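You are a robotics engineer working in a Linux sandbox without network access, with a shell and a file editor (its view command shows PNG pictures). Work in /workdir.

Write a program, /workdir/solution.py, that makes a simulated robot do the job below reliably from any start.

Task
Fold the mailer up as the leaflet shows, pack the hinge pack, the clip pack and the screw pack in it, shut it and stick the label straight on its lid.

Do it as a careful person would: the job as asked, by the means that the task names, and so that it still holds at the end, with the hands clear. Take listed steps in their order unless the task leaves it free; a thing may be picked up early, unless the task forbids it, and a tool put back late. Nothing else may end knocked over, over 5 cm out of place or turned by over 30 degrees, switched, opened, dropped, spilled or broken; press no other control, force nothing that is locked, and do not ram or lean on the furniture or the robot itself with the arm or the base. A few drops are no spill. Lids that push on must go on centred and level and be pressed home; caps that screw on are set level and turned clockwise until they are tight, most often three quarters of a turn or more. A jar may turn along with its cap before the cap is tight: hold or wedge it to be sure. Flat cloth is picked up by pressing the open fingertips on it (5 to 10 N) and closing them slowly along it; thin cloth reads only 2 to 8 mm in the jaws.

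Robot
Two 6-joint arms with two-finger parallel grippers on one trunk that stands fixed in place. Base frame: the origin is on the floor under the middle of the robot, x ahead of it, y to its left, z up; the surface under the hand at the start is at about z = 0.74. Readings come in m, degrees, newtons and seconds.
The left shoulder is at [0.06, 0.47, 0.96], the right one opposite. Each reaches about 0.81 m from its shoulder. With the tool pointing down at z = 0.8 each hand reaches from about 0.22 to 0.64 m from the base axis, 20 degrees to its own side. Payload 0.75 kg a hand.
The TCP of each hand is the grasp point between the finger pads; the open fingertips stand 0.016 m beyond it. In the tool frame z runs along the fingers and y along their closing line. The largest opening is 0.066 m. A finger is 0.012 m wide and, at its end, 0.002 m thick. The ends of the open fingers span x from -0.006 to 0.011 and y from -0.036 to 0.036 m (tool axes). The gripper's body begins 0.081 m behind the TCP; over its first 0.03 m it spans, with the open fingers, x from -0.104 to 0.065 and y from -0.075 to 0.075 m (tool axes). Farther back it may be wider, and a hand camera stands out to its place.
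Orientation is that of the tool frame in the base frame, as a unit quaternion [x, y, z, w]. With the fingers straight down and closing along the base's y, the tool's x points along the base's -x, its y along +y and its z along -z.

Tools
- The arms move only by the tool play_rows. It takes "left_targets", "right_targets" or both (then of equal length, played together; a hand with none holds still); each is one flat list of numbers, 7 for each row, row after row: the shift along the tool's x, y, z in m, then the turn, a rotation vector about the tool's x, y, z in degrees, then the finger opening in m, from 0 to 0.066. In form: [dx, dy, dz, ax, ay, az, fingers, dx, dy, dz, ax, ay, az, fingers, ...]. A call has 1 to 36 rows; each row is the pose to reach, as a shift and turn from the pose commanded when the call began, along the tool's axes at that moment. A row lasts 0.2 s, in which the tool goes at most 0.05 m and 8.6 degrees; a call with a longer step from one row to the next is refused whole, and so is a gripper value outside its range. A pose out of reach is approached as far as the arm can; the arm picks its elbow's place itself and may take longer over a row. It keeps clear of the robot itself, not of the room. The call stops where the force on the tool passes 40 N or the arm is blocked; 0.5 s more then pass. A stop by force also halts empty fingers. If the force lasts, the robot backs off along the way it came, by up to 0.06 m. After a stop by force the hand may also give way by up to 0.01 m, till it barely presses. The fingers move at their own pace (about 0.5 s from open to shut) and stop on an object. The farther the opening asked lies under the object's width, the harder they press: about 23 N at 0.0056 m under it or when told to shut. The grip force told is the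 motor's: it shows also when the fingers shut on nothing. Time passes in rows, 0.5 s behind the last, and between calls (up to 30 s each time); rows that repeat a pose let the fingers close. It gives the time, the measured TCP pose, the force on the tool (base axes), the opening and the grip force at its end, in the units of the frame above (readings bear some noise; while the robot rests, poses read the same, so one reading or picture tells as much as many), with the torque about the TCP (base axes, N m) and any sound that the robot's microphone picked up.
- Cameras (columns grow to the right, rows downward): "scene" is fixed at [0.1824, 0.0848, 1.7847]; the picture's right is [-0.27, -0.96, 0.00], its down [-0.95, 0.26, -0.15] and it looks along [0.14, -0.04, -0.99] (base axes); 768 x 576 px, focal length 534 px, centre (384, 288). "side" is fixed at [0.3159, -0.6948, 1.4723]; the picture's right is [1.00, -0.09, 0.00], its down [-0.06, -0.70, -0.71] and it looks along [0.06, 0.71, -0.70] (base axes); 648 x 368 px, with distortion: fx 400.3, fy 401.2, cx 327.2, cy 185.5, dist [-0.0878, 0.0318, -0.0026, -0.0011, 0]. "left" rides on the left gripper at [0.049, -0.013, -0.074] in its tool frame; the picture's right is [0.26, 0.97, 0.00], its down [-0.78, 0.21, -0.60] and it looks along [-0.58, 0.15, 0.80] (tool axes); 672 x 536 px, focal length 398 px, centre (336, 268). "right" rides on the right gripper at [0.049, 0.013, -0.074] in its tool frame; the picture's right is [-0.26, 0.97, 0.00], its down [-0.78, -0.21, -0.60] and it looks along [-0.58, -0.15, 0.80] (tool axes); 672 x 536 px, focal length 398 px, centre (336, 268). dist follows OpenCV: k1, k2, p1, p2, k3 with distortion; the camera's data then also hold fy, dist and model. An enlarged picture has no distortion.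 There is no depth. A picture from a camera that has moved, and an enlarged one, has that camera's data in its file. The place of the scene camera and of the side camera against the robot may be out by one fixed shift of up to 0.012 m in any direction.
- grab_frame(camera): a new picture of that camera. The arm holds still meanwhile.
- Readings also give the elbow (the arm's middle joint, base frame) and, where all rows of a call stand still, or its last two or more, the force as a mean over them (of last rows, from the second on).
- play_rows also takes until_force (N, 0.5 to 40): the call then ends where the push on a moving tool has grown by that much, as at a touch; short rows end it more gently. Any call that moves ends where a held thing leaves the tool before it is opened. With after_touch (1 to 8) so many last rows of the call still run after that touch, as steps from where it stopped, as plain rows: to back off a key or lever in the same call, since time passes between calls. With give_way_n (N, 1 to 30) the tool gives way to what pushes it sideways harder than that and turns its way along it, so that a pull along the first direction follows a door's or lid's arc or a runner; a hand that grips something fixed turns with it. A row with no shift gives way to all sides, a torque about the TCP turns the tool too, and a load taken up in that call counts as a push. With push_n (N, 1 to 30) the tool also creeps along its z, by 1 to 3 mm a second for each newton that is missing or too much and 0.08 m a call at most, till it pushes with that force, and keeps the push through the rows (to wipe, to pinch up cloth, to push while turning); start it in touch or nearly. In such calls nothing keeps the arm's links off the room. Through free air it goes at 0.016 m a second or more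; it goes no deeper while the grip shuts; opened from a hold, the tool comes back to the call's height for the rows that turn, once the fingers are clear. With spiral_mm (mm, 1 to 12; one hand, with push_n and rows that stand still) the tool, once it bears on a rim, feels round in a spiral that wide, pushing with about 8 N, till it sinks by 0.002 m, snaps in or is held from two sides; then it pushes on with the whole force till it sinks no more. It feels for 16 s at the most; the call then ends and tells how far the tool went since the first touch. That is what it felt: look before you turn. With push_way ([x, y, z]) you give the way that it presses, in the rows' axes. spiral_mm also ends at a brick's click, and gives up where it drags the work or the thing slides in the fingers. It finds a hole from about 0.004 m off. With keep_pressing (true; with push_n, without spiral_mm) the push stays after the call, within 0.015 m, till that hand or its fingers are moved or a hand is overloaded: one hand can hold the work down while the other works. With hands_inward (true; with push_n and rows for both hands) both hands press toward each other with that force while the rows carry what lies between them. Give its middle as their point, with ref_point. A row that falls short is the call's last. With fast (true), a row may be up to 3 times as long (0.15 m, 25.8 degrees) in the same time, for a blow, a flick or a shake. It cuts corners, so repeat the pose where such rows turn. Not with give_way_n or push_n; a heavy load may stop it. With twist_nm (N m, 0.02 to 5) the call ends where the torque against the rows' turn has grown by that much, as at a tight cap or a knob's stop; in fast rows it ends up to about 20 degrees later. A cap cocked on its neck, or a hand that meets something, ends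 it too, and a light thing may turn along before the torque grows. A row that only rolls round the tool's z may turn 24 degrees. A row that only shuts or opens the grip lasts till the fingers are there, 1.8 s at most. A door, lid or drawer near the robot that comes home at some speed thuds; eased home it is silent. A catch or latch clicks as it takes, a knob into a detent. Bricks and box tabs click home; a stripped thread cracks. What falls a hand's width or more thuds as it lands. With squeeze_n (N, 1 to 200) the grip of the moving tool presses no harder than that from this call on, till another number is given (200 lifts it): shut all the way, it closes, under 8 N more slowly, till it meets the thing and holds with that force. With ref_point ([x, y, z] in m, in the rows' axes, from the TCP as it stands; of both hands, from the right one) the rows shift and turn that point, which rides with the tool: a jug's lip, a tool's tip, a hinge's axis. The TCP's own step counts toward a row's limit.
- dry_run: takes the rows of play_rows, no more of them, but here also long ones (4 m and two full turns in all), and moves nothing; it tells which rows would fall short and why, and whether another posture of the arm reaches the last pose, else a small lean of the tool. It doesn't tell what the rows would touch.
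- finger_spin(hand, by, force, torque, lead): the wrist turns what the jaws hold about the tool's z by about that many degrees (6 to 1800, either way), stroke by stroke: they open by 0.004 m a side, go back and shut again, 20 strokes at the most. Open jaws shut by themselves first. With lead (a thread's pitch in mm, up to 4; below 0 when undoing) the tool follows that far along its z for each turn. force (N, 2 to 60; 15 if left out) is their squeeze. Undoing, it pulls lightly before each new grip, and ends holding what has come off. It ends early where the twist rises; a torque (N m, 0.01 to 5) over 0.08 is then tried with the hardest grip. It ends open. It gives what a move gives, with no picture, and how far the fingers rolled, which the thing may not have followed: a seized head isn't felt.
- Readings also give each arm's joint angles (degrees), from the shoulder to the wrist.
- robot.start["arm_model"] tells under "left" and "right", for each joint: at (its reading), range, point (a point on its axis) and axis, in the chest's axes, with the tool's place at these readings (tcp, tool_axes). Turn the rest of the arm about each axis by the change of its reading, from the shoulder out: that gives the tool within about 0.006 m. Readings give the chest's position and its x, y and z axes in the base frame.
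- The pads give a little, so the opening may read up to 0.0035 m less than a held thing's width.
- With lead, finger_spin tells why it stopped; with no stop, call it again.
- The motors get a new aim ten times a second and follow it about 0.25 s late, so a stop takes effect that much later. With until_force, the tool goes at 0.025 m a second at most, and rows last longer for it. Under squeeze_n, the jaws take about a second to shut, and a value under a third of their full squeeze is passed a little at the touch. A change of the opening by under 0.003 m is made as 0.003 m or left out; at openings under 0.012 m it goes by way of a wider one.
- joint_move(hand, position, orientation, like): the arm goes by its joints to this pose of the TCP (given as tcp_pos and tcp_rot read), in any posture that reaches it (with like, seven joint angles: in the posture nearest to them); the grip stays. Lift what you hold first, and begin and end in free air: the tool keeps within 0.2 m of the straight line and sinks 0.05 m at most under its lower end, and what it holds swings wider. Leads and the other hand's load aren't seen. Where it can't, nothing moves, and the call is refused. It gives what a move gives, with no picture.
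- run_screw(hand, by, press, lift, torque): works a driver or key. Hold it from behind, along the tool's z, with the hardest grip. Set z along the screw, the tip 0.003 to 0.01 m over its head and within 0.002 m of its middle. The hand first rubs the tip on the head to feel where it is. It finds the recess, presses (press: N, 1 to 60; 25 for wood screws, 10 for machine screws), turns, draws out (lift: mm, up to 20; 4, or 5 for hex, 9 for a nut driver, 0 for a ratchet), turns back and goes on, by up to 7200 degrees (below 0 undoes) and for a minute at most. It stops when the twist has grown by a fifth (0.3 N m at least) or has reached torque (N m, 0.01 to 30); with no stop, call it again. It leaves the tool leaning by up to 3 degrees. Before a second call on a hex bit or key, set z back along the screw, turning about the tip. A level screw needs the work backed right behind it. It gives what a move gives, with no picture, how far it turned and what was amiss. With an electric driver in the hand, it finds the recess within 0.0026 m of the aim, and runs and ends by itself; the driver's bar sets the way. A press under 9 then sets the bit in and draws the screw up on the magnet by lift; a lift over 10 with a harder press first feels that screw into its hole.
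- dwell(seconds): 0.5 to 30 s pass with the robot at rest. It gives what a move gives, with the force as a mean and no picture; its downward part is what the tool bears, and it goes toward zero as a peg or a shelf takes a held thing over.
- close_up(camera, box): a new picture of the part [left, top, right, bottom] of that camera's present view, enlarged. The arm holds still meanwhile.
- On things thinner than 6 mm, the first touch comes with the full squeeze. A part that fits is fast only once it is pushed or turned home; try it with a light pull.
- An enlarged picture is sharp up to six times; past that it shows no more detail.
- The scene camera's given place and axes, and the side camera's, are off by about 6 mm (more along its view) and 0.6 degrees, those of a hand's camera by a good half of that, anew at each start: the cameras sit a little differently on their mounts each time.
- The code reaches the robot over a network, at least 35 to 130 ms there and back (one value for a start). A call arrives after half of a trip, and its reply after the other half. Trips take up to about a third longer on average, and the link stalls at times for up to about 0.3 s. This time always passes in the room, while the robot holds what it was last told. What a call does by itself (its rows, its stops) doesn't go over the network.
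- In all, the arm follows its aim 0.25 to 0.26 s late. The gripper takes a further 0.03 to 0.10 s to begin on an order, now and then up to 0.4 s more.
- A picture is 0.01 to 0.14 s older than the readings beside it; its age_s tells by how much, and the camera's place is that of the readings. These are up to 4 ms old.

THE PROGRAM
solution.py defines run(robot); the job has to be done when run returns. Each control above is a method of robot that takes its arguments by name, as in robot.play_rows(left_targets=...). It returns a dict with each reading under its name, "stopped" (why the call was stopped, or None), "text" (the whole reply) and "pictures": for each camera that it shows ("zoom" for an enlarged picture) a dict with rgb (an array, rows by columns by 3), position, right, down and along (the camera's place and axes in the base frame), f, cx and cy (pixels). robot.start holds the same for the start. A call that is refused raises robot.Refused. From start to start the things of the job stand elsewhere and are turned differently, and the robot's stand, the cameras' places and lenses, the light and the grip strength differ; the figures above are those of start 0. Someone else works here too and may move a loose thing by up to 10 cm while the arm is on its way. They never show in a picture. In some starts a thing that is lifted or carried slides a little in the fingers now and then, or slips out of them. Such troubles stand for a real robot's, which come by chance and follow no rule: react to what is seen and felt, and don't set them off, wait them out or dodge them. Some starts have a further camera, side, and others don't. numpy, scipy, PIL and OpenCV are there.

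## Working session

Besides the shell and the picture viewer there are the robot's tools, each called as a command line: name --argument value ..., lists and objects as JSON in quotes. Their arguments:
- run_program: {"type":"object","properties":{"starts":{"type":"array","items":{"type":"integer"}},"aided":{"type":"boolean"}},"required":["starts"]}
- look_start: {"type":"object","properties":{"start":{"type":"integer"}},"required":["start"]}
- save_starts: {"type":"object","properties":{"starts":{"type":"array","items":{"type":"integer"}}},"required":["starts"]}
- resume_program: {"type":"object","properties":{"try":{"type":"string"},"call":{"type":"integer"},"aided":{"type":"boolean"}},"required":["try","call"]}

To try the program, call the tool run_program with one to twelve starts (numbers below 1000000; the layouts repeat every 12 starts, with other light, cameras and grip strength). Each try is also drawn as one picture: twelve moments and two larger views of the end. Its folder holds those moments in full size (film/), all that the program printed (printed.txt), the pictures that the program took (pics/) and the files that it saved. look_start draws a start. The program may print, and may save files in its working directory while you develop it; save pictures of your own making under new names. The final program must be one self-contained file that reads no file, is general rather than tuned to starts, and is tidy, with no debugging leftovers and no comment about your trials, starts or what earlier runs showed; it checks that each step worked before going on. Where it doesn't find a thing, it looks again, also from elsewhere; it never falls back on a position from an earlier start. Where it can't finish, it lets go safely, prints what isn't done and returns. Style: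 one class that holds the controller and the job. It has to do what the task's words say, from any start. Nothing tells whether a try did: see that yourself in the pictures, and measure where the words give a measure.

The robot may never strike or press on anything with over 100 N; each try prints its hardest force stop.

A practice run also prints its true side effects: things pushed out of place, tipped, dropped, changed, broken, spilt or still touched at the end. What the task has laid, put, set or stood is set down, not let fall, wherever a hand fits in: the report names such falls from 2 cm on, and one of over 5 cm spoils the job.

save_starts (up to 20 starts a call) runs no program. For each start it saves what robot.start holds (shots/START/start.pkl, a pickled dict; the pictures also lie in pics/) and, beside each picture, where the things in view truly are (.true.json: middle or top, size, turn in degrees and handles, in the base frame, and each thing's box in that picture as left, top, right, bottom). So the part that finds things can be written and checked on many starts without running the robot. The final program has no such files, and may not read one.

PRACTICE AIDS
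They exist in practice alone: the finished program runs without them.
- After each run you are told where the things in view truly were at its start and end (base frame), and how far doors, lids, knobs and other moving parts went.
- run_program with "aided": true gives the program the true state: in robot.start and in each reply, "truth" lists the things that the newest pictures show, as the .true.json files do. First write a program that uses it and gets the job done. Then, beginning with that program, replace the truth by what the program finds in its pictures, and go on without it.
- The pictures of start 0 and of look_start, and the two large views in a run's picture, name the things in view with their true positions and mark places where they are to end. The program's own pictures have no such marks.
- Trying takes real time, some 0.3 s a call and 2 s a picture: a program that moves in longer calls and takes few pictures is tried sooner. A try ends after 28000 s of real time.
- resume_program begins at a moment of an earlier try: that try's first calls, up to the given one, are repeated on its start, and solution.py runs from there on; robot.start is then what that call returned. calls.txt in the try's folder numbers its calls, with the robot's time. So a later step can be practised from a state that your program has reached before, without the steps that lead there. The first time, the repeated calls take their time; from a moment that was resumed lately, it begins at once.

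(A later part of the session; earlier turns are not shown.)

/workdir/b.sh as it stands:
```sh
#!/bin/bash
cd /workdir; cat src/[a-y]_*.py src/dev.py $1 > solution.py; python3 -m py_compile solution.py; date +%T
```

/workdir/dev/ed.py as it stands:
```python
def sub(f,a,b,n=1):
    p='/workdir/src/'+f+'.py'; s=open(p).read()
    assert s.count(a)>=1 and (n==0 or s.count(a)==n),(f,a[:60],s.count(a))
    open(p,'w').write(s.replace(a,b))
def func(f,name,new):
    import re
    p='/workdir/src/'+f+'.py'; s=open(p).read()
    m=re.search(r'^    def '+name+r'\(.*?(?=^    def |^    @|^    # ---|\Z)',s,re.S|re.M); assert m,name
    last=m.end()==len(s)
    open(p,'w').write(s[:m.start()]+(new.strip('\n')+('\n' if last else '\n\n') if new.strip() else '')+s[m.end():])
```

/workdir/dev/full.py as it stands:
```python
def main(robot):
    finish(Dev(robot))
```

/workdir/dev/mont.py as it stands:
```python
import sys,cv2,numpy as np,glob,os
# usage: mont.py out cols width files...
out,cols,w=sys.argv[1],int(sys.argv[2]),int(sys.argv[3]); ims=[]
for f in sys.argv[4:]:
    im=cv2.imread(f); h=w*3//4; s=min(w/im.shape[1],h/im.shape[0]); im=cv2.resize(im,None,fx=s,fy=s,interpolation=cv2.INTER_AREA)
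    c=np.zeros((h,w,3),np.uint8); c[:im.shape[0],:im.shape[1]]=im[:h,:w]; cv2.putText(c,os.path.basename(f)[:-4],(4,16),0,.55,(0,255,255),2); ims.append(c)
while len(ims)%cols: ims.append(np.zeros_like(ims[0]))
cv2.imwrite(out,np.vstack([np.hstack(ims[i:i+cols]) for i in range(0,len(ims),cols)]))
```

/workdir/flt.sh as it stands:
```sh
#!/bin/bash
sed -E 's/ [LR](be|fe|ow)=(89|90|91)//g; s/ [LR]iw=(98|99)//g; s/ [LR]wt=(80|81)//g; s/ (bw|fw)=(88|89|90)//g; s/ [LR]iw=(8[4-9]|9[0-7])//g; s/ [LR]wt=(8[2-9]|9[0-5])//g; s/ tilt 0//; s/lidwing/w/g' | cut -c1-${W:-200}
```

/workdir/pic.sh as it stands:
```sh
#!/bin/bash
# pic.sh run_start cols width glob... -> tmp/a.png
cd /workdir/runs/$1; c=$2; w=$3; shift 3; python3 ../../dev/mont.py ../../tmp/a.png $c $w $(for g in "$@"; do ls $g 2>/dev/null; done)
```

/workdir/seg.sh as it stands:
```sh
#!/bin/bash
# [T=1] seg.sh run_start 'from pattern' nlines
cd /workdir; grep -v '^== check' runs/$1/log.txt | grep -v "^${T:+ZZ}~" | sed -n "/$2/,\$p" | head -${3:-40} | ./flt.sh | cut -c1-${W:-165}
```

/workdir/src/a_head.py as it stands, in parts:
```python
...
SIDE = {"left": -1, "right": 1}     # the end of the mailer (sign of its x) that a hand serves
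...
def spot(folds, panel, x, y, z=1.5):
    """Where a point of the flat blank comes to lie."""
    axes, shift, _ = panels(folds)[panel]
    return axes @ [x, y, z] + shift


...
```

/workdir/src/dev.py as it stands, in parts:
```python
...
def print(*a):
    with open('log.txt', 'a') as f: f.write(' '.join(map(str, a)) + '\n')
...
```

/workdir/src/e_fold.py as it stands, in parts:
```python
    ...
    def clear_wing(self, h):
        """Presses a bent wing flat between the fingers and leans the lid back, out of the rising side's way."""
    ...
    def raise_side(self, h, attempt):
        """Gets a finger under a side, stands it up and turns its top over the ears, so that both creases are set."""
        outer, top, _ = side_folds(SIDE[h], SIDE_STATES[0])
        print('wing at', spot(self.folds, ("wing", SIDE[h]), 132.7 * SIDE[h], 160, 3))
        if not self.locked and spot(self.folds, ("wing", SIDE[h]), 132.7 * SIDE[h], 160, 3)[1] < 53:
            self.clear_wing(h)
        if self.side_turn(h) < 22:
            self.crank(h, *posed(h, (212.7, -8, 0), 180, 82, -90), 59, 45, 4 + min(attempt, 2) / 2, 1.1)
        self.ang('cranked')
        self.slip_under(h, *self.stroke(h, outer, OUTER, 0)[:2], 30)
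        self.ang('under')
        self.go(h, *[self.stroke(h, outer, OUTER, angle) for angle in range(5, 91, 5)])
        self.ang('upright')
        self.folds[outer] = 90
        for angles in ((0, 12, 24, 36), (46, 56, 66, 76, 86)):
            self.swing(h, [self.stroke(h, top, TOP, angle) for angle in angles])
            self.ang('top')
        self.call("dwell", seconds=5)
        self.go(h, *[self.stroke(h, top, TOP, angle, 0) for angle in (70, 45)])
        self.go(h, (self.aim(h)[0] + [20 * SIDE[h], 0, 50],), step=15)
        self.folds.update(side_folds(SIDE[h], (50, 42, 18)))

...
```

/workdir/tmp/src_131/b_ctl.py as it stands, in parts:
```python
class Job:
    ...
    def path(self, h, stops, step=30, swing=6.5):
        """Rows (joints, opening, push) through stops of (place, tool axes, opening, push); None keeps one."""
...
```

```bash
cd /workdir; W=135 ./seg.sh 136_start171 'wing at' 70 | sed -E 's/R[a-z]+=-?[0-9]+ ?//g' | grep -v "more\|TEXT\|nudged" | head -34; ./pic.sh 136_start171 3 450 's*flat*scene.png' 's*flat*side.png'
```

```text
wing at [-124.41   29.19  107.82]
  #4 flat box [-3.  2.  1.] 0  fw=92 Lbe=74 Lw=-6 lid=3 
  #5 flat box [-3.  2.  1.] -1  bw=72 fw=92 Lbe=74 Lw=-5 lid=2 
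  #6 flattened box [-3.  2.  1.] -1  bw=72 fw=92 Lbe=74 Lw=5 
crank 4.0 -0.5 -0.0 [ 0.05 -0.49 -0.28]
  #7 cranked box [-3.  2.  1.] -1  fw=92 Lfe=86 Lwt=11 
  #8 under box [-3.  2.  1.] -1  fw=92 Lfe=86 Lwt=11 
  #9 upright box [-3.  2.  1.] -1  fw=91 Lbe=88 Liw=4 Low=87 Lwt=18 
  #10 top box [-3.  2.  1.] -1  fw=91 Lbe=94 Liw=8 Lwt=37 
  #11 top box [-3.  2.  1.] -1  fw=91 Lbe=101 Liw=21 Lwt=67 
  #12 look box [-3.  1.  1.] 0  Liw=9 Lw=5 Lwt=38 
     fit 0.869 [388.3 -18.8] -90.1 front=92 back=74 outerL=52 topL=40(38) innerL=7(9)
===== the left inner wall 0 449 670.1
  #13 held box [-3.  1.  1.] 0  bw=73 fw=91 Lfe=87 lid=1 
  #14  box [-3. -1.  1.] 2  bw=92 fw=91 Lbe=88 Liw=9 Lw=9 lid=1 
  #15  box [-3.  1.  1.] 0  fw=92 Lbe=84 Lfe=88 Liw=9 Low=47 Lwt=37 
tip [-125.     0.   103.7]
  #16 rolled box [-3.  1.  1.] 0  fw=92 Liw=37 Lwt=67 
STOP 476 stopped in row 13 (left hand): the held thing left the tool; the commanded pose is now the measured one
  #17 down box [-2.  2.  1.] 0  fw=91 Liw=60 Lwt=98 
STOP 483 stopped in row 2 (left hand): the held thing left the tool; the commanded pose is now the measured one
  #18 pinched box [-1.  2.  1.] 0  fw=91 Liw=107 Lwt=73 
  #19 pushed box [-1.  2.  1.] 0  fw=91 
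  #20 locked box [-1.  2.  1.] 0  Lw=9 
clicks 2
  #21 seated box [-1.  2.  2.] 0  fw=91 
  #22 look box [-2.  1.  1.] 1  Lw=9 
     fit 0.873 [389.5 -19.3] -90.9 front=92 back=88 outerL=90 topL=90(94) innerL=90
aside [380.  40.]
ENOUGH
  #23 end box [-2.  1.  1.] 1  Lw=9 
```

```bash
cd /workdir; cat > tmp/e4.py <<'E'
import sys; sys.path.insert(0,'dev')
from ed import *
sub('e_fold','''        print('wing at', spot(self.folds, ("wing", SIDE[h]), 132.7 * SIDE[h], 160, 3))
        if not self.locked and spot(self.folds, ("wing", SIDE[h]), 132.7 * SIDE[h], 160, 3)[1] < 53:
            self.clear_wing(h)
''','''        in_the_way = self.folds["wing", SIDE[h]] > min(18, 2.3 * (89 - self.folds["back"]))
        if not self.locked and (in_the_way or attempt):
            print('clear wing')
            self.clear_wing(h)
''')
E
python3 tmp/e4.py; ./b.sh dev/full.py; rm -rf tmp/src_137; cp -r src tmp/src_137; cat sm.sh
```

```text
03:31:13
#!/bin/bash
# summary of all starts of a run number
cd /workdir; for d in $(ls -d runs/$1_start* | sort -V); do echo "--- $d"; grep -E '^=====|^Trouble|^NOT DONE|^ALL DONE|Error|^labelled|^clicks [^2]|^slide|STOP.*(force|block)' $d/log.txt | sed -E 's/^===== (the )?(.*) 0 [0-9]+ [0-9.]+$/\2;/; s/^===== (the )?(.*) ([1-9]) ([0-9]+) [0-9.]+$/**\2 \3@\4;/' | cut -c1-150 | tr '\n' ' ' | sed -E 's/raising the lid; front wall; back wall;/walls;/; s/(left|right) ears; (left|right) side wall; (left|right) inner wall;/\1 end;/g'; echo; done
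```

run_program --starts '[179,180,181,182,183,184,185,186,187,188,189,190]'

```text
start 179: the program ran to its end; ended at 1305 s after 740 calls; force stops 0; side effects: none; picture: runs/137_start179/film.png
truly, at the start (base frame, m): mailer middle [0.342, 0.01, 0.741], turned -81.0 degrees; hinge pack middle [0.405, 0.233, 0.748], turned 148.0 degrees; mailer inside top [0.346, 0.011, 0.743], turned -81.0 degrees; clip pack middle [0.309, 0.279, 0.748], turned -5.0 degrees; screw pack middle [0.574, 0.427, 0.748], turned 124.0 degrees; label middle [0.455, -0.428, 0.815], turned -66.0 degrees; mailer left inner wall middle [0.313, 0.195, 0.741], turned to 0.0 degrees (shut 90.0, open 0.0); mailer left wall top middle [0.317, 0.165, 0.741], turned to 0.0 degrees (shut 90.0, open 0.0); mailer left outer wall middle [0.322, 0.134, 0.741], turned to -0.0 degrees (shut 90.0, open 0.0); mailer left back ear middle [0.403, 0.14, 0.741], turned to 0.0 degrees (shut 90.0, open 0.0); mailer left lid wing middle [0.486, 0.141, 0.741], turned to 0.0 degrees (shut 90.0, open 0.0); mailer left front ear middle [0.244, 0.114, 0.741], turned to -0.0 degrees (shut 90.0, open 0.0); mailer front wall middle [0.262, -0.003, 0.741], turned to -0.0 degrees (shut 90.0, open 0.0); mailer right front ear middle [0.282, -0.12, 0.741], turned to -0.0 degrees (shut 90.0, open 0.0); mailer right outer wall middle [0.362, -0.114, 0.741], turned to -0.0 degrees (shut 90.0, open 0.0); mailer right wall top middle [0.367, -0.145, 0.741], turned to 0.0 degrees (shut 90.0, open 0.0)
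truly, at the end (base frame, m): mailer middle [0.382, 0.048, 0.741], turned -86.0 degrees; hinge pack middle [0.39, 0.002, 0.751], turned 4.0 degrees; mailer inside top [0.386, 0.048, 0.743], turned -86.0 degrees; clip pack middle [0.384, 0.1, 0.751], turned -178.0 degrees; screw pack middle [0.389, 0.053, 0.751], turned -177.0 degrees; label middle [0.382, 0.029, 0.796], turned -87.0 degrees; label feeder middle [0.492, -0.411, 0.777], turned -66.0 degrees; mailer left wall top middle [0.376, 0.143, 0.796], turned to 94.7 degrees (shut 90.0, open 0.0); mailer left front ear middle [0.346, 0.141, 0.768], turned to 89.5 degrees (shut 90.0, open 0.0); mailer left outer wall middle [0.376, 0.146, 0.769], turned to 89.5 degrees (shut 90.0, open 0.0); mailer left inner wall middle [0.377, 0.139, 0.769], turned to 84.6 degrees (shut 90.0, open 0.0); mailer left lid wing middle [0.377, 0.133, 0.774], turned to 95.1 degrees (shut 90.0, open 0.0); mailer left back ear middle [0.406, 0.145, 0.767], turned to 89.5 degrees (shut 90.0, open 0.0); mailer right wall top middle [0.388, -0.047, 0.796], turned to 94.1 degrees (shut 90.0, open 0.0); mailer lid middle [0.383, 0.048, 0.794], turned to 91.5 degrees (shut 90.0, open 0.0); mailer right front ear middle [0.358, -0.049, 0.768], turned to 89.5 degrees (shut 90.0, open 0.0)
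truly, parts that move: mailer left inner wall turns from 90 (shut) to 0 (open) degrees: 0 at the start, 0 to 109.2 on the way, 84.6 at the end; mailer left wall top turns from 90 (shut) to 0 (open) degrees: 0 at the start, 0 to 98 on the way, 94.7 at the end; mailer left outer wall turns from 90 (shut) to 0 (open) degrees: -0 at the start, -0 to 93.9 on the way, 89.5 at the end; mailer left back ear turns from 90 (shut) to 0 (open) degrees: 0 at the start, -29 to 140.9 on the way, 89.5 at the end; mailer left lid wing turns from 90 (shut) to 0 (open) degrees: 0 at the start, -0.6 to 163.8 on the way, 95.1 at the end; mailer left front ear turns from 90 (shut) to 0 (open) degrees: -0 at the start, -46.8 to 152.7 on the way, 89.5 at the end; mailer front wall turns from 90 (shut) to 0 (open) degrees: -0 at the start, -0 to 151.4 on the way, 89.4 at the end; mailer right front ear turns from 90 (shut) to 0 (open) degrees: -0 at the start, -46.8 to 154.6 on the way, 89.5 at the end

start 180: the program ran to its end; ended at 1360 s after 773 calls; force stops 0; side effects: none; picture: runs/137_start180/film.png
truly, at the start (base frame, m): mailer middle [0.317, 0.055, 0.741], turned -78.0 degrees; hinge pack middle [0.272, 0.342, 0.748], turned -142.0 degrees; mailer inside top [0.321, 0.055, 0.743], turned -78.0 degrees; clip pack middle [0.572, 0.273, 0.748], turned -105.0 degrees; screw pack middle [0.392, 0.306, 0.748], turned 17.0 degrees; label middle [0.461, -0.352, 0.815], turned -79.0 degrees; mailer left back ear middle [0.371, 0.187, 0.741], turned to 0.0 degrees (shut 90.0, open 0.0); mailer left inner wall middle [0.278, 0.238, 0.741], turned to 0.0 degrees (shut 90.0, open 0.0); mailer left wall top middle [0.284, 0.208, 0.741], turned to 0.0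 degrees (shut 90.0, open 0.0); mailer left outer wall middle [0.291, 0.178, 0.741], turned to -0.0 degrees (shut 90.0, open 0.0); mailer left lid wing middle [0.454, 0.193, 0.741], turned to 0.0 degrees (shut 90.0, open 0.0); mailer front wall middle [0.238, 0.038, 0.741], turned to 0.0 degrees (shut 90.0, open 0.0); mailer right front ear middle [0.263, -0.078, 0.741], turned to -0.0 degrees (shut 90.0, open 0.0); mailer right outer wall middle [0.343, -0.069, 0.741], turned to -0.0 degrees (shut 90.0, open 0.0); mailer left front ear middle [0.214, 0.154, 0.741], turned to -0.0 degrees (shut 90.0, open 0.0); mailer right wall top middle [0.35, -0.099, 0.741], turned to 0.0 degrees (shut 90.0, open 0.0)
truly, at the end (base frame, m): mailer middle [0.383, 0.038, 0.741], turned -87.0 degrees; hinge pack middle [0.39, -0.01, 0.751], turned 4.0 degrees; mailer inside top [0.387, 0.038, 0.743], turned -87.0 degrees; clip pack middle [0.386, 0.091, 0.751], turned -179.0 degrees; screw pack middle [0.388, 0.042, 0.751], turned 2.0 degrees; label middle [0.387, 0.016, 0.796], turned -87.0 degrees; label feeder middle [0.501, -0.344, 0.777], turned -79.0 degrees; mailer left wall top middle [0.378, 0.133, 0.796], turned to 94.6 degrees (shut 90.0, open 0.0); mailer left front ear middle [0.348, 0.131, 0.768], turned to 89.5 degrees (shut 90.0, open 0.0); mailer left outer wall middle [0.378, 0.136, 0.769], turned to 89.5 degrees (shut 90.0, open 0.0); mailer left inner wall middle [0.379, 0.129, 0.769], turned to 84.7 degrees (shut 90.0, open 0.0); mailer left lid wing middle [0.38, 0.122, 0.774], turned to 96.3 degrees (shut 90.0, open 0.0); mailer left back ear middle [0.408, 0.134, 0.767], turned to 89.5 degrees (shut 90.0, open 0.0); mailer right wall top middle [0.388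, -0.058, 0.796], turned to 93.7 degrees (shut 90.0, open 0.0); mailer right front ear middle [0.357, -0.059, 0.768], turned to 89.5 degrees (shut 90.0, open 0.0); mailer right outer wall middle [0.388, -0.061, 0.769], turned to 89.5 degrees (shut 90.0, open 0.0)
truly, parts that move: mailer left back ear turns from 90 (shut) to 0 (open) degrees: 0 at the start, -30.1 to 147.3 on the way, 89.5 at the end; mailer left inner wall turns from 90 (shut) to 0 (open) degrees: 0 at the start, 0 to 108.8 on the way, 84.7 at the end; mailer left wall top turns from 90 (shut) to 0 (open) degrees: 0 at the start, -0.1 to 98.7 on the way, 94.6 at the end; mailer left outer wall turns from 90 (shut) to 0 (open) degrees: -0 at the start, -0 to 93.4 on the way, 89.5 at the end; mailer left lid wing turns from 90 (shut) to 0 (open) degrees: 0 at the start, -0.6 to 161.6 on the way, 96.3 at the end; mailer front wall turns from 90 (shut) to 0 (open) degrees: 0 at the start, 0 to 152.8 on the way, 89.4 at the end; mailer right front ear turns from 90 (shut) to 0 (open) degrees: -0 at the start, -51.8 to 158.3 on the way, 89.5 at the end; mailer right outer wall turns from 90 (shut) to 0 (open) degrees: -0 at the start, -0.1 to 90.4 on the way, 89.5 at the end

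start 181: the program ran to its end; ended at 1345 s after 768 calls; force stops 0; side effects: none; picture: runs/137_start181/film.png
truly, at the start (base frame, m): mailer middle [0.378, -0.066, 0.741], turned -108.0 degrees; hinge pack middle [0.285, 0.295, 0.748], turned 98.0 degrees; mailer inside top [0.382, -0.067, 0.743], turned -108.0 degrees; clip pack middle [0.409, 0.444, 0.748], turned 17.0 degrees; screw pack middle [0.445, 0.286, 0.748], turned 161.0 degrees; label middle [0.438, -0.335, 0.815], turned -117.0 degrees; mailer left inner wall middle [0.436, 0.112, 0.741], turned to 0.0 degrees (shut 90.0, open 0.0); mailer left wall top middle [0.427, 0.083, 0.741], turned to 0.0 degrees (shut 90.0, open 0.0); mailer front wall middle [0.301, -0.041, 0.741], turned to 0.0 degrees (shut 90.0, open 0.0); mailer left front ear middle [0.339, 0.071, 0.741], turned to -0.0 degrees (shut 90.0, open 0.0); mailer right front ear middle [0.265, -0.154, 0.741], turned to -0.0 degrees (shut 90.0, open 0.0); mailer left outer wall middle [0.417, 0.054, 0.741], turned to -0.0 degrees (shut 90.0, open 0.0); mailer right outer wall middle [0.339, -0.186, 0.741], turned to -0.0 degrees (shut 90.0, open 0.0); mailer right wall top middle [0.33, -0.215, 0.741], turned to 0.0 degrees (shut 90.0, open 0.0); mailer back wall middle [0.456, -0.092, 0.741], turned to -0.0 degrees (shut 90.0, open 0.0); mailer right inner wall middle [0.32, -0.244, 0.741], turned to 0.0 degrees (shut 90.0, open 0.0)
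truly, at the end (base frame, m): mailer middle [0.386, 0.042, 0.741], turned -88.0 degrees; hinge pack middle [0.396, -0.005, 0.751], turned 3.0 degrees; mailer inside top [0.39, 0.042, 0.743], turned -88.0 degrees; screw pack middle [0.392, 0.046, 0.751], turned 3.0 degrees; label middle [0.387, 0.021, 0.796], turned -87.0 degrees; label feeder middle [0.474, -0.354, 0.777], turned -117.0 degrees; mailer left wall top middle [0.382, 0.137, 0.796], turned to 94.6 degrees (shut 90.0, open 0.0); mailer left front ear middle [0.351, 0.136, 0.768], turned to 89.5 degrees (shut 90.0, open 0.0); mailer left outer wall middle [0.382, 0.14, 0.769], turned to 89.5 degrees (shut 90.0, open 0.0); mailer left inner wall middle [0.382, 0.133, 0.769], turned to 84.6 degrees (shut 90.0, open 0.0); mailer left lid wing middle [0.383, 0.126, 0.774], turned to 96.8 degrees (shut 90.0, open 0.0); mailer left back ear middle [0.412, 0.138, 0.767], turned to 89.5 degrees (shut 90.0, open 0.0); mailer right wall top middle [0.39, -0.053, 0.796], turned to 93.5 degrees (shut 90.0, open 0.0); mailer right front ear middle [0.359, -0.054, 0.768], turned to 89.5 degrees (shut 90.0, open 0.0); mailer right outer wall middle [0.39, -0.057, 0.769], turned to 89.5 degrees (shut 90.0, open 0.0); mailer right inner wall middle [0.39, -0.049, 0.769], turned to 85.8 degrees (shut 90.0, open 0.0)
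truly, parts that move: mailer left inner wall turns from 90 (shut) to 0 (open) degrees: 0 at the start, 0 to 109.3 on the way, 84.6 at the end; mailer left wall top turns from 90 (shut) to 0 (open) degrees: 0 at the start, 0 to 99.1 on the way, 94.6 at the end; mailer front wall turns from 90 (shut) to 0 (open) degrees: 0 at the start, 0 to 155.7 on the way, 89.3 at the end; mailer left front ear turns from 90 (shut) to 0 (open) degrees: -0 at the start, -61.7 to 148.9 on the way, 89.5 at the end; mailer right front ear turns from 90 (shut) to 0 (open) degrees: -0 at the start, -61.7 to 166.4 on the way, 89.5 at the end; mailer left outer wall turns from 90 (shut) to 0 (open) degrees: -0 at the start, -0 to 92.7 on the way, 89.5 at the end; mailer right outer wall turns from 90 (shut) to 0 (open) degrees: -0 at the start, -0 to 90.6 on the way, 89.5 at the end; mailer right wall top turns from 90 (shut) to 0 (open) degrees: 0 at the start, -0.8 to 98.8 on the way, 93.5 at the end

start 182: the program ran to its end; ended at 1415 s after 772 calls; force stops 0; side effects: none; picture: runs/137_start182/film.png
truly, at the start (base frame, m): mailer middle [0.362, 0.025, 0.741], turned -60.0 degrees; hinge pack middle [0.578, 0.421, 0.748], turned 56.0 degrees; mailer inside top [0.366, 0.027, 0.743], turned -60.0 degrees; clip pack middle [0.495, 0.289, 0.748], turned 142.0 degrees; screw pack middle [0.389, 0.27, 0.748], turned 108.0 degrees; label middle [0.368, -0.345, 0.815], turned -82.0 degrees; mailer left lid wing middle [0.45, 0.199, 0.741], turned to 0.0 degrees (shut 90.0, open 0.0); mailer left back ear middle [0.373, 0.168, 0.741], turned to 0.0 degrees (shut 90.0, open 0.0); mailer left inner wall middle [0.269, 0.187, 0.741], turned to 0.0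 degrees (shut 90.0, open 0.0); mailer left wall top middle [0.284, 0.161, 0.741], turned to 0.0 degrees (shut 90.0, open 0.0); mailer front wall middle [0.292, -0.016, 0.741], turned to 0.0 degrees (shut 90.0, open 0.0); mailer left outer wall middle [0.299, 0.134, 0.741], turned to -0.0 degrees (shut 90.0, open 0.0); mailer right front ear middle [0.352, -0.118, 0.741], turned to -0.0 degrees (shut 90.0, open 0.0); mailer right outer wall middle [0.425, -0.084, 0.741], turned to -0.0 degrees (shut 90.0, open 0.0); mailer right wall top middle [0.44, -0.111, 0.741], turned to 0.0 degrees (shut 90.0, open 0.0); mailer left front ear middle [0.234, 0.088, 0.741], turned to -0.0 degrees (shut 90.0, open 0.0)
truly, at the end (base frame, m): mailer middle [0.392, 0.039, 0.741], turned -87.0 degrees; hinge pack middle [0.397, -0.007, 0.751], turned 3.0 degrees; mailer inside top [0.396, 0.039, 0.743], turned -87.0 degrees; clip pack middle [0.398, 0.093, 0.751], turned -179.0 degrees; screw pack middle [0.398, 0.044, 0.751], turned 2.0 degrees; label middle [0.395, 0.018, 0.796], turned -88.0 degrees; label feeder middle [0.408, -0.34, 0.777], turned -82.0 degrees; mailer left wall top middle [0.387, 0.134, 0.796], turned to 93.3 degrees (shut 90.0, open 0.0); mailer left front ear middle [0.357, 0.132, 0.768], turned to 89.5 degrees (shut 90.0, open 0.0); mailer left outer wall middle [0.387, 0.137, 0.769], turned to 89.5 degrees (shut 90.0, open 0.0); mailer left inner wall middle [0.387, 0.13, 0.769], turned to 85.9 degrees (shut 90.0, open 0.0); mailer left lid wing middle [0.388, 0.125, 0.774], turned to 92.4 degrees (shut 90.0, open 0.0); mailer left back ear middle [0.417, 0.135, 0.767], turned to 89.5 degrees (shut 90.0, open 0.0); mailer right wall top middle [0.397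, -0.056, 0.796], turned to 93.6 degrees (shut 90.0, open 0.0); mailer right front ear middle [0.366, -0.058, 0.768], turned to 89.5 degrees (shut 90.0, open 0.0); mailer right outer wall middle [0.397, -0.059, 0.769], turned to 89.5 degrees (shut 90.0, open 0.0)
truly, parts that move: mailer left lid wing turns from 90 (shut) to 0 (open) degrees: 0 at the start, -0.1 to 160.8 on the way, 92.4 at the end; mailer left back ear turns from 90 (shut) to 0 (open) degrees: 0 at the start, -27 to 142.1 on the way, 89.5 at the end; mailer left inner wall turns from 90 (shut) to 0 (open) degrees: 0 at the start, 0 to 109.2 on the way, 85.9 at the end; mailer left wall top turns from 90 (shut) to 0 (open) degrees: 0 at the start, 0 to 97.9 on the way, 93.3 at the end; mailer front wall turns from 90 (shut) to 0 (open) degrees: 0 at the start, 0 to 146.9 on the way, 89.4 at the end; mailer left outer wall turns from 90 (shut) to 0 (open) degrees: -0 at the start, -0 to 93.8 on the way, 89.5 at the end; mailer right front ear turns from 90 (shut) to 0 (open) degrees: -0 at the start, -28 to 165.1 on the way, 89.5 at the end; mailer right outer wall turns from 90 (shut) to 0 (open) degrees: -0 at the start, -0 to 90.4 on the way, 89.5 at the end

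start 183: the program ran to its end; ended at 1300 s after 734 calls; force stops 0; side effects: none; picture: runs/137_start183/film.png
truly, at the start (base frame, m): mailer middle [0.374, 0.008, 0.741], turned -57.0 degrees; hinge pack middle [0.638, 0.41, 0.748], turned 112.0 degrees; mailer inside top [0.378, 0.01, 0.743], turned -57.0 degrees; clip pack middle [0.365, 0.407, 0.748], turned 64.0 degrees; screw pack middle [0.53, 0.456, 0.748], turned 45.0 degrees; label middle [0.515, -0.35, 0.815], turned -95.0 degrees; mailer front wall middle [0.306, -0.036, 0.741], turned to -0.0 degrees (shut 90.0, open 0.0); mailer left front ear middle [0.243, 0.064, 0.741], turned to -0.0 degrees (shut 90.0, open 0.0); mailer right front ear middle [0.371, -0.135, 0.741], turned to -0.0 degrees (shut 90.0, open 0.0); mailer left lid wing middle [0.452, 0.186, 0.741], turned to 0.0 degrees (shut 90.0, open 0.0); mailer left outer wall middle [0.306, 0.114, 0.741], turned to -0.0 degrees (shut 90.0, open 0.0); mailer left back ear middle [0.377, 0.151, 0.741], turned to 0.0 degrees (shut 90.0, open 0.0); mailer right outer wall middle [0.443, -0.097, 0.741], turned to -0.0 degrees (shut 90.0, open 0.0); mailer left wall top middle [0.289, 0.14, 0.741], turned to 0.0 degrees (shut 90.0, open 0.0); mailer back wall middle [0.443, 0.053, 0.741], turned to -0.0 degrees (shut 90.0, open 0.0); mailer left inner wall middle [0.272, 0.165, 0.741], turned to 0.0 degrees (shut 90.0, open 0.0)
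truly, at the end (base frame, m): mailer middle [0.388, 0.046, 0.741], turned -88.0 degrees; mailer inside top [0.392, 0.046, 0.743], turned -88.0 degrees; clip pack middle [0.386, 0.097, 0.751], turned 3.0 degrees; screw pack middle [0.388, 0.049, 0.751], turned 3.0 degrees; label middle [0.389, 0.023, 0.796], turned -88.0 degrees; label feeder middle [0.555, -0.354, 0.777], turned -95.0 degrees; mailer left wall top middle [0.384, 0.141, 0.796], turned to 94.6 degrees (shut 90.0, open 0.0); mailer left front ear middle [0.353, 0.14, 0.768], turned to 89.5 degrees (shut 90.0, open 0.0); mailer left outer wall middle [0.384, 0.144, 0.769], turned to 89.5 degrees (shut 90.0, open 0.0); mailer left inner wall middle [0.384, 0.137, 0.769], turned to 84.7 degrees (shut 90.0, open 0.0); mailer left lid wing middle [0.385, 0.131, 0.774], turned to 96.2 degrees (shut 90.0, open 0.0); mailer left back ear middle [0.414, 0.142, 0.767], turned to 89.5 degrees (shut 90.0, open 0.0); mailer right wall top middle [0.391, -0.049, 0.796], turned to 93.1 degrees (shut 90.0, open 0.0); mailer lid middle [0.388, 0.046, 0.794], turned to 91.4 degrees (shut 90.0, open 0.0); mailer right front ear middle [0.361, -0.05, 0.768], turned to 89.5 degrees (shut 90.0, open 0.0); mailer right outer wall middle [0.392, -0.053, 0.769], turned to 89.5 degrees (shut 90.0, open 0.0)
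truly, parts that move: mailer front wall turns from 90 (shut) to 0 (open) degrees: -0 at the start, -0 to 150.5 on the way, 89.4 at the end; mailer left front ear turns from 90 (shut) to 0 (open) degrees: -0 at the start, -43.2 to 151.5 on the way, 89.5 at the end; mailer right front ear turns from 90 (shut) to 0 (open) degrees: -0 at the start, -43.2 to 153.9 on the way, 89.5 at the end; mailer left lid wing turns from 90 (shut) to 0 (open) degrees: 0 at the start, -0.6 to 171.3 on the way, 96.2 at the end; mailer left outer wall turns from 90 (shut) to 0 (open) degrees: -0 at the start, -0 to 94.6 on the way, 89.5 at the end; mailer left back ear turns from 90 (shut) to 0 (open) degrees: 0 at the start, -27.8 to 141.4 on the way, 89.5 at the end; mailer right outer wall turns from 90 (shut) to 0 (open) degrees: -0 at the start, -0.1 to 90.5 on the way, 89.5 at the end; mailer left wall top turns from 90 (shut) to 0 (open) degrees: 0 at the start, -1.4 to 98.5 on the way, 94.6 at the end

start 184: the program ran to its end; ended at 1297 s after 762 calls; force stops 0; side effects: none; picture: runs/137_start184/film.png
truly, at the start (base frame, m): mailer middle [0.445, 0.052, 0.741], turned 132.0 degrees; hinge pack middle [0.326, 0.297, 0.748], turned 48.0 degrees; mailer inside top [0.442, 0.049, 0.743], turned 132.0 degrees; clip pack middle [0.466, 0.257, 0.748], turned -32.0 degrees; screw pack middle [0.52, 0.369, 0.748], turned -151.0 degrees; label middle [0.499, -0.4, 0.815], turned -89.0 degrees; mailer right front ear middle [0.425, 0.194, 0.741], turned to -0.0 degrees (shut 90.0, open 0.0); mailer right inner wall middle [0.32, 0.191, 0.741], turned to 0.0 degrees (shut 90.0, open 0.0); mailer right wall top middle [0.34, 0.169, 0.741], turned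 to 0.0 degrees (shut 90.0, open 0.0); mailer right outer wall middle [0.361, 0.146, 0.741], turned to -0.0 degrees (shut 90.0, open 0.0); mailer front wall middle [0.505, 0.106, 0.741], turned to 0.0 degrees (shut 90.0, open 0.0); mailer lid middle [0.324, -0.056, 0.741], turned to -0.0 degrees (shut 90.0, open 0.0); mailer tuck flap middle [0.268, -0.107, 0.741], turned to -0.0 degrees (shut 90.0, open 0.0); mailer right lid wing middle [0.252, 0.023, 0.741], turned to 0.0 degrees (shut 90.0, open 0.0); parts tray middle [0.69, 0.45, 0.77], turned -90.0 degrees; mailer back wall middle [0.384, -0.003, 0.741], turned to -0.0 degrees (shut 90.0, open 0.0)
truly, at the end (base frame, m): mailer middle [0.397, 0.04, 0.741], turned -88.0 degrees; mailer inside top [0.401, 0.04, 0.743], turned -88.0 degrees; clip pack middle [0.401, 0.091, 0.751], turned -179.0 degrees; screw pack middle [0.404, 0.044, 0.751], turned -178.0 degrees; label middle [0.396, 0.02, 0.796], turned -89.0 degrees; label feeder middle [0.539, -0.399, 0.777], turned -89.0 degrees; mailer left wall top middle [0.393, 0.135, 0.796], turned to 92.6 degrees (shut 90.0, open 0.0); mailer left front ear middle [0.363, 0.134, 0.768], turned to 89.5 degrees (shut 90.0, open 0.0); mailer left outer wall middle [0.393, 0.138, 0.769], turned to 89.5 degrees (shut 90.0, open 0.0); mailer left inner wall middle [0.393, 0.131, 0.769], turned to 86.6 degrees (shut 90.0, open 0.0); mailer left lid wing middle [0.394, 0.125, 0.774], turned to 96.0 degrees (shut 90.0, open 0.0); mailer left back ear middle [0.423, 0.136, 0.767], turned to 89.5 degrees (shut 90.0, open 0.0); mailer right wall top middle [0.4, -0.056, 0.796], turned to 93.6 degrees (shut 90.0, open 0.0); mailer right front ear middle [0.369, -0.057, 0.768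], turned to 89.5 degrees (shut 90.0, open 0.0); mailer right outer wall middle [0.4, -0.059, 0.769], turned to 89.5 degrees (shut 90.0, open 0.0); mailer right inner wall middle [0.4, -0.052, 0.769], turned to 85.7 degrees (shut 90.0, open 0.0)
truly, parts that move: mailer right front ear turns from 90 (shut) to 0 (open) degrees: -0 at the start, -64.9 to 158 on the way, 89.5 at the end; mailer right inner wall turns from 90 (shut) to 0 (open) degrees: 0 at the start, 0 to 110.4 on the way, 85.7 at the end; mailer right wall top turns from 90 (shut) to 0 (open) degrees: 0 at the start, -0.6 to 98.8 on the way, 93.6 at the end; mailer right outer wall turns from 90 (shut) to 0 (open) degrees: -0 at the start, -0 to 90.6 on the way, 89.5 at the end; mailer front wall turns from 90 (shut) to 0 (open) degrees: 0 at the start, 0 to 156.7 on the way, 89.3 at the end; mailer lid turns from 90 (shut) to 0 (open) degrees: -0 at the start, -4.4 to 91.5 on the way, 91.4 at the end; mailer tuck flap turns from 90 (shut) to 0 (open) degrees: -0 at the start, -0 to 115.6 on the way, 88.1 at the end; mailer right lid wing turns from 90 (shut) to 0 (open) degrees: 0 at the start, -2.1 to 172 on the way, 102.6 at the end

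start 185: the program ran to its end; ended at 1479 s after 820 calls; force stops 0; side effects: none; picture: runs/137_start185/film.png
truly, at the start (base frame, m): mailer middle [0.425, -0.042, 0.741], turned 75.0 degrees; hinge pack middle [0.348, 0.477, 0.748], turned 92.0 degrees; mailer inside top [0.421, -0.041, 0.743], turned 75.0 degrees; clip pack middle [0.49, 0.266, 0.748], turned -87.0 degrees; screw pack middle [0.505, 0.356, 0.748], turned -62.0 degrees; label middle [0.528, -0.341, 0.815], turned -76.0 degrees; mailer back wall middle [0.346, -0.021, 0.741], turned to -0.0 degrees (shut 90.0, open 0.0); mailer left back ear middle [0.317, -0.136, 0.741], turned to 0.0 degrees (shut 90.0, open 0.0); mailer lid middle [0.269, 0.0, 0.741], turned to -0.0 degrees (shut 90.0, open 0.0); mailer left outer wall middle [0.393, -0.164, 0.741], turned to -0.0 degrees (shut 90.0, open 0.0); mailer left lid wing middle [0.241, -0.104, 0.741], turned to 0.0 degrees (shut 90.0, open 0.0); mailer left wall top middle [0.385, -0.194, 0.741], turned to 0.0 degrees (shut 90.0, open 0.0); mailer right back ear middle [0.378, 0.093, 0.741], turned to 0.0 degrees (shut 90.0, open 0.0); mailer front wall middle [0.504, -0.063, 0.741], turned to 0.0 degrees (shut 90.0, open 0.0); mailer right lid wing middle [0.296, 0.103, 0.741], turned to 0.0 degrees (shut 90.0, open 0.0); mailer left inner wall middle [0.377, -0.223, 0.741], turned to 0.0 degrees (shut 90.0, open 0.0)
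truly, at the end (base frame, m): mailer middle [0.387, 0.047, 0.741], turned -89.0 degrees; hinge pack middle [0.396, 0.0, 0.751], turned 2.0 degrees; mailer inside top [0.391, 0.047, 0.743], turned -89.0 degrees; clip pack middle [0.39, 0.099, 0.751], turned 1.0 degrees; screw pack middle [0.392, 0.05, 0.751], turned -178.0 degrees; label middle [0.386, 0.025, 0.796], turned -88.0 degrees; mailer left wall top middle [0.385, 0.142, 0.796], turned to 94.6 degrees (shut 90.0, open 0.0); mailer left front ear middle [0.354, 0.141, 0.768], turned to 89.5 degrees (shut 90.0, open 0.0); mailer left outer wall middle [0.385, 0.145, 0.769], turned to 89.5 degrees (shut 90.0, open 0.0); label feeder middle [0.567, -0.331, 0.777], turned -76.0 degrees; mailer left inner wall middle [0.385, 0.138, 0.769], turned to 84.6 degrees (shut 90.0, open 0.0); mailer left lid wing middle [0.385, 0.131, 0.774], turned to 98.1 degrees (shut 90.0, open 0.0); mailer left back ear middle [0.415, 0.143, 0.767], turned to 89.5 degrees (shut 90.0, open 0.0); mailer right wall top middle [0.389, -0.048, 0.796], turned to 94.1 degrees (shut 90.0, open 0.0); mailer lid middle [0.387, 0.047, 0.794], turned to 91.4 degrees (shut 90.0, open 0.0); mailer right front ear middle [0.358, -0.049, 0.768], turned to 89.5 degrees (shut 90.0, open 0.0)
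truly, parts that move: mailer back wall turns from 90 (shut) to 0 (open) degrees: -0 at the start, -0 to 145.3 on the way, 91.1 at the end; mailer left back ear turns from 90 (shut) to 0 (open) degrees: 0 at the start, -39.1 to 142.2 on the way, 89.5 at the end; mailer lid turns from 90 (shut) to 0 (open) degrees: -0 at the start, -4.4 to 91.5 on the way, 91.4 at the end; mailer left outer wall turns from 90 (shut) to 0 (open) degrees: -0 at the start, -0 to 93.5 on the way, 89.5 at the end; mailer left lid wing turns from 90 (shut) to 0 (open) degrees: 0 at the start, -0.5 to 170 on the way, 98.1 at the end; mailer left wall top turns from 90 (shut) to 0 (open) degrees: 0 at the start, 0 to 98.8 on the way, 94.6 at the end; mailer right back ear turns from 90 (shut) to 0 (open) degrees: 0 at the start, -39.1 to 158.1 on the way, 89.5 at the end; mailer front wall turns from 90 (shut) to 0 (open) degrees: 0 at the start, 0 to 153.5 on the way, 89.3 at the end

start 186: the program ran to its end; ended at 1388 s after 795 calls; force stops 0; side effects: none; picture: runs/137_start186/film.png
truly, at the start (base frame, m): mailer middle [0.508, 0.098, 0.741], turned 86.0 degrees; hinge pack middle [0.343, 0.304, 0.748], turned 1.0 degrees; mailer inside top [0.504, 0.098, 0.743], turned 86.0 degrees; clip pack middle [0.611, 0.44, 0.748], turned -79.0 degrees; screw pack middle [0.447, 0.422, 0.748], turned -105.0 degrees; label middle [0.46, -0.365, 0.815], turned -56.0 degrees; mailer right lid wing middle [0.353, 0.215, 0.741], turned to 0.0 degrees (shut 90.0, open 0.0); mailer right back ear middle [0.435, 0.221, 0.741], turned to 0.0 degrees (shut 90.0, open 0.0); mailer left lid wing middle [0.339, 0.001, 0.741], turned to 0.0 degrees (shut 90.0, open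 0.0); mailer left back ear middle [0.42, -0.016, 0.741], turned to 0.0 degrees (shut 90.0, open 0.0); mailer right wall top middle [0.518, 0.254, 0.741], turned to 0.0 degrees (shut 90.0, open 0.0); mailer right inner wall middle [0.52, 0.284, 0.741], turned to 0.0 degrees (shut 90.0, open 0.0); mailer right outer wall middle [0.516, 0.223, 0.741], turned to -0.0 degrees (shut 90.0, open 0.0); mailer lid middle [0.347, 0.108, 0.741], turned to -0.0 degrees (shut 90.0, open 0.0); mailer left outer wall middle [0.5, -0.028, 0.741], turned to -0.0 degrees (shut 90.0, open 0.0); mailer left wall top middle [0.498, -0.059, 0.741], turned to 0.0 degrees (shut 90.0, open 0.0)
truly, at the end (base frame, m): mailer middle [0.386, 0.039, 0.741], turned -88.0 degrees; hinge pack middle [0.395, -0.01, 0.751], turned -177.0 degrees; mailer inside top [0.39, 0.039, 0.743], turned -88.0 degrees; clip pack middle [0.388, 0.091, 0.751], turned 1.0 degrees; screw pack middle [0.393, 0.043, 0.751], turned -177.0 degrees; label middle [0.386, 0.016, 0.796], turned -88.0 degrees; label feeder middle [0.493, -0.343, 0.777], turned -56.0 degrees; mailer left wall top middle [0.382, 0.134, 0.796], turned to 94.6 degrees (shut 90.0, open 0.0); mailer left front ear middle [0.352, 0.133, 0.768], turned to 89.5 degrees (shut 90.0, open 0.0); mailer left outer wall middle [0.382, 0.137, 0.769], turned to 89.5 degrees (shut 90.0, open 0.0); mailer left inner wall middle [0.383, 0.13, 0.769], turned to 84.6 degrees (shut 90.0, open 0.0); mailer left lid wing middle [0.383, 0.125, 0.774], turned to 92.9 degrees (shut 90.0, open 0.0); mailer left back ear middle [0.412, 0.135, 0.767], turned to 89.5 degrees (shut 90.0, open 0.0); mailer right wall top middle [0.39, -0.056, 0.796], turned to 93.8 degrees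 (shut 90.0, open 0.0); mailer right front ear middle [0.359, -0.057, 0.768], turned to 89.5 degrees (shut 90.0, open 0.0); mailer right outer wall middle [0.39, -0.06, 0.769], turned to 89.5 degrees (shut 90.0, open 0.0)
truly, parts that move: mailer right lid wing turns from 90 (shut) to 0 (open) degrees: 0 at the start, -1.6 to 172 on the way, 99.3 at the end; mailer right back ear turns from 90 (shut) to 0 (open) degrees: 0 at the start, -23.2 to 158.3 on the way, 89.5 at the end; mailer left lid wing turns from 90 (shut) to 0 (open) degrees: 0 at the start, -0.8 to 165.2 on the way, 92.9 at the end; mailer left back ear turns from 90 (shut) to 0 (open) degrees: 0 at the start, -23.2 to 142 on the way, 89.5 at the end; mailer right wall top turns from 90 (shut) to 0 (open) degrees: 0 at the start, -0.6 to 98.9 on the way, 93.8 at the end; mailer right inner wall turns from 90 (shut) to 0 (open) degrees: 0 at the start, 0 to 109.4 on the way, 85.4 at the end; mailer right outer wall turns from 90 (shut) to 0 (open) degrees: -0 at the start, -0 to 90.6 on the way, 89.5 at the end; mailer lid turns from 90 (shut) to 0 (open) degrees: -0 at the start, -5.3 to 91.5 on the way, 91.4 at the end

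start 187: the program ran to its end; ended at 1248 s after 687 calls; force stops 0; side effects: none; picture: runs/137_start187/film.png
truly, at the start (base frame, m): mailer middle [0.354, -0.072, 0.741], turned -92.0 degrees; hinge pack middle [0.525, 0.358, 0.748], turned 7.0 degrees; mailer inside top [0.358, -0.073, 0.743], turned -92.0 degrees; clip pack middle [0.441, 0.271, 0.748], turned 37.0 degrees; screw pack middle [0.287, 0.274, 0.748], turned -92.0 degrees; label middle [0.458, -0.408, 0.815], turned -115.0 degrees; mailer front wall middle [0.273, -0.069, 0.741], turned to 0.0 degrees (shut 90.0, open 0.0); mailer left inner wall middle [0.361, 0.115, 0.741], turned to 0.0 degrees (shut 90.0, open 0.0); mailer right front ear middle [0.27, -0.188, 0.741], turned to -0.0 degrees (shut 90.0, open 0.0); mailer left wall top middle [0.36, 0.084, 0.741], turned to 0.0 degrees (shut 90.0, open 0.0); mailer left front ear middle [0.278, 0.049, 0.741], turned to -0.0 degrees (shut 90.0, open 0.0); mailer right outer wall middle [0.35, -0.198, 0.741], turned to -0.0 degrees (shut 90.0, open 0.0); mailer left outer wall middle [0.359, 0.054, 0.741], turned to -0.0 degrees (shut 90.0, open 0.0); mailer back wall middle [0.436, -0.075, 0.741], turned to -0.0 degrees (shut 90.0, open 0.0); mailer right wall top middle [0.348, -0.229, 0.741], turned to 0.0 degrees (shut 90.0, open 0.0); mailer right back ear middle [0.43, -0.194, 0.741], turned to 0.0 degrees (shut 90.0, open 0.0)
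truly, at the end (base frame, m): mailer middle [0.392, 0.034, 0.741], turned -86.0 degrees; hinge pack middle [0.405, -0.012, 0.751], turned 6.0 degrees; mailer inside top [0.396, 0.034, 0.743], turned -86.0 degrees; clip pack middle [0.393, 0.087, 0.751], turned 3.0 degrees; screw pack middle [0.399, 0.04, 0.751], turned -175.0 degrees; label middle [0.392, 0.012, 0.796], turned -86.0 degrees; label feeder middle [0.494, -0.425, 0.777], turned -115.0 degrees; mailer left wall top middle [0.385, 0.129, 0.796], turned to 93.1 degrees (shut 90.0, open 0.0); mailer left front ear middle [0.355, 0.127, 0.768], turned to 89.5 degrees (shut 90.0, open 0.0); mailer left outer wall middle [0.385, 0.132, 0.769], turned to 89.5 degrees (shut 90.0, open 0.0); mailer left inner wall middle [0.385, 0.125, 0.769], turned to 86.1 degrees (shut 90.0, open 0.0); mailer left lid wing middle [0.387, 0.116, 0.775], turned to 102.4 degrees (shut 90.0, open 0.0); mailer left back ear middle [0.415, 0.131, 0.767], turned to 89.5 degrees (shut 90.0, open 0.0); mailer right wall top middle [0.398, -0.061, 0.796], turned to 93.7 degrees (shut 90.0, open 0.0); mailer right front ear middle [0.368, -0.063, 0.768], turned to 89.5 degrees (shut 90.0, open 0.0); mailer right outer wall middle [0.399, -0.065, 0.769], turned to 89.5 degrees (shut 90.0, open 0.0)
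truly, parts that move: mailer front wall turns from 90 (shut) to 0 (open) degrees: 0 at the start, 0 to 152.6 on the way, 89.3 at the end; mailer left inner wall turns from 90 (shut) to 0 (open) degrees: 0 at the start, 0 to 108.4 on the way, 86.1 at the end; mailer right front ear turns from 90 (shut) to 0 (open) degrees: -0 at the start, -51.1 to 156.4 on the way, 89.5 at the end; mailer left wall top turns from 90 (shut) to 0 (open) degrees: 0 at the start, 0 to 98.6 on the way, 93.1 at the end; mailer left front ear turns from 90 (shut) to 0 (open) degrees: -0 at the start, -51.1 to 150.8 on the way, 89.5 at the end; mailer right outer wall turns from 90 (shut) to 0 (open) degrees: -0 at the start, -0 to 90.6 on the way, 89.5 at the end; mailer left outer wall turns from 90 (shut) to 0 (open) degrees: -0 at the start, -0 to 94 on the way, 89.5 at the end; mailer back wall turns from 90 (shut) to 0 (open) degrees: -0 at the start, -0.1 to 147.4 on the way, 91.1 at the end

start 188: the program ran to its end; ended at 1411 s after 785 calls; force stops 0; side effects: none; picture: runs/137_start188/film.png
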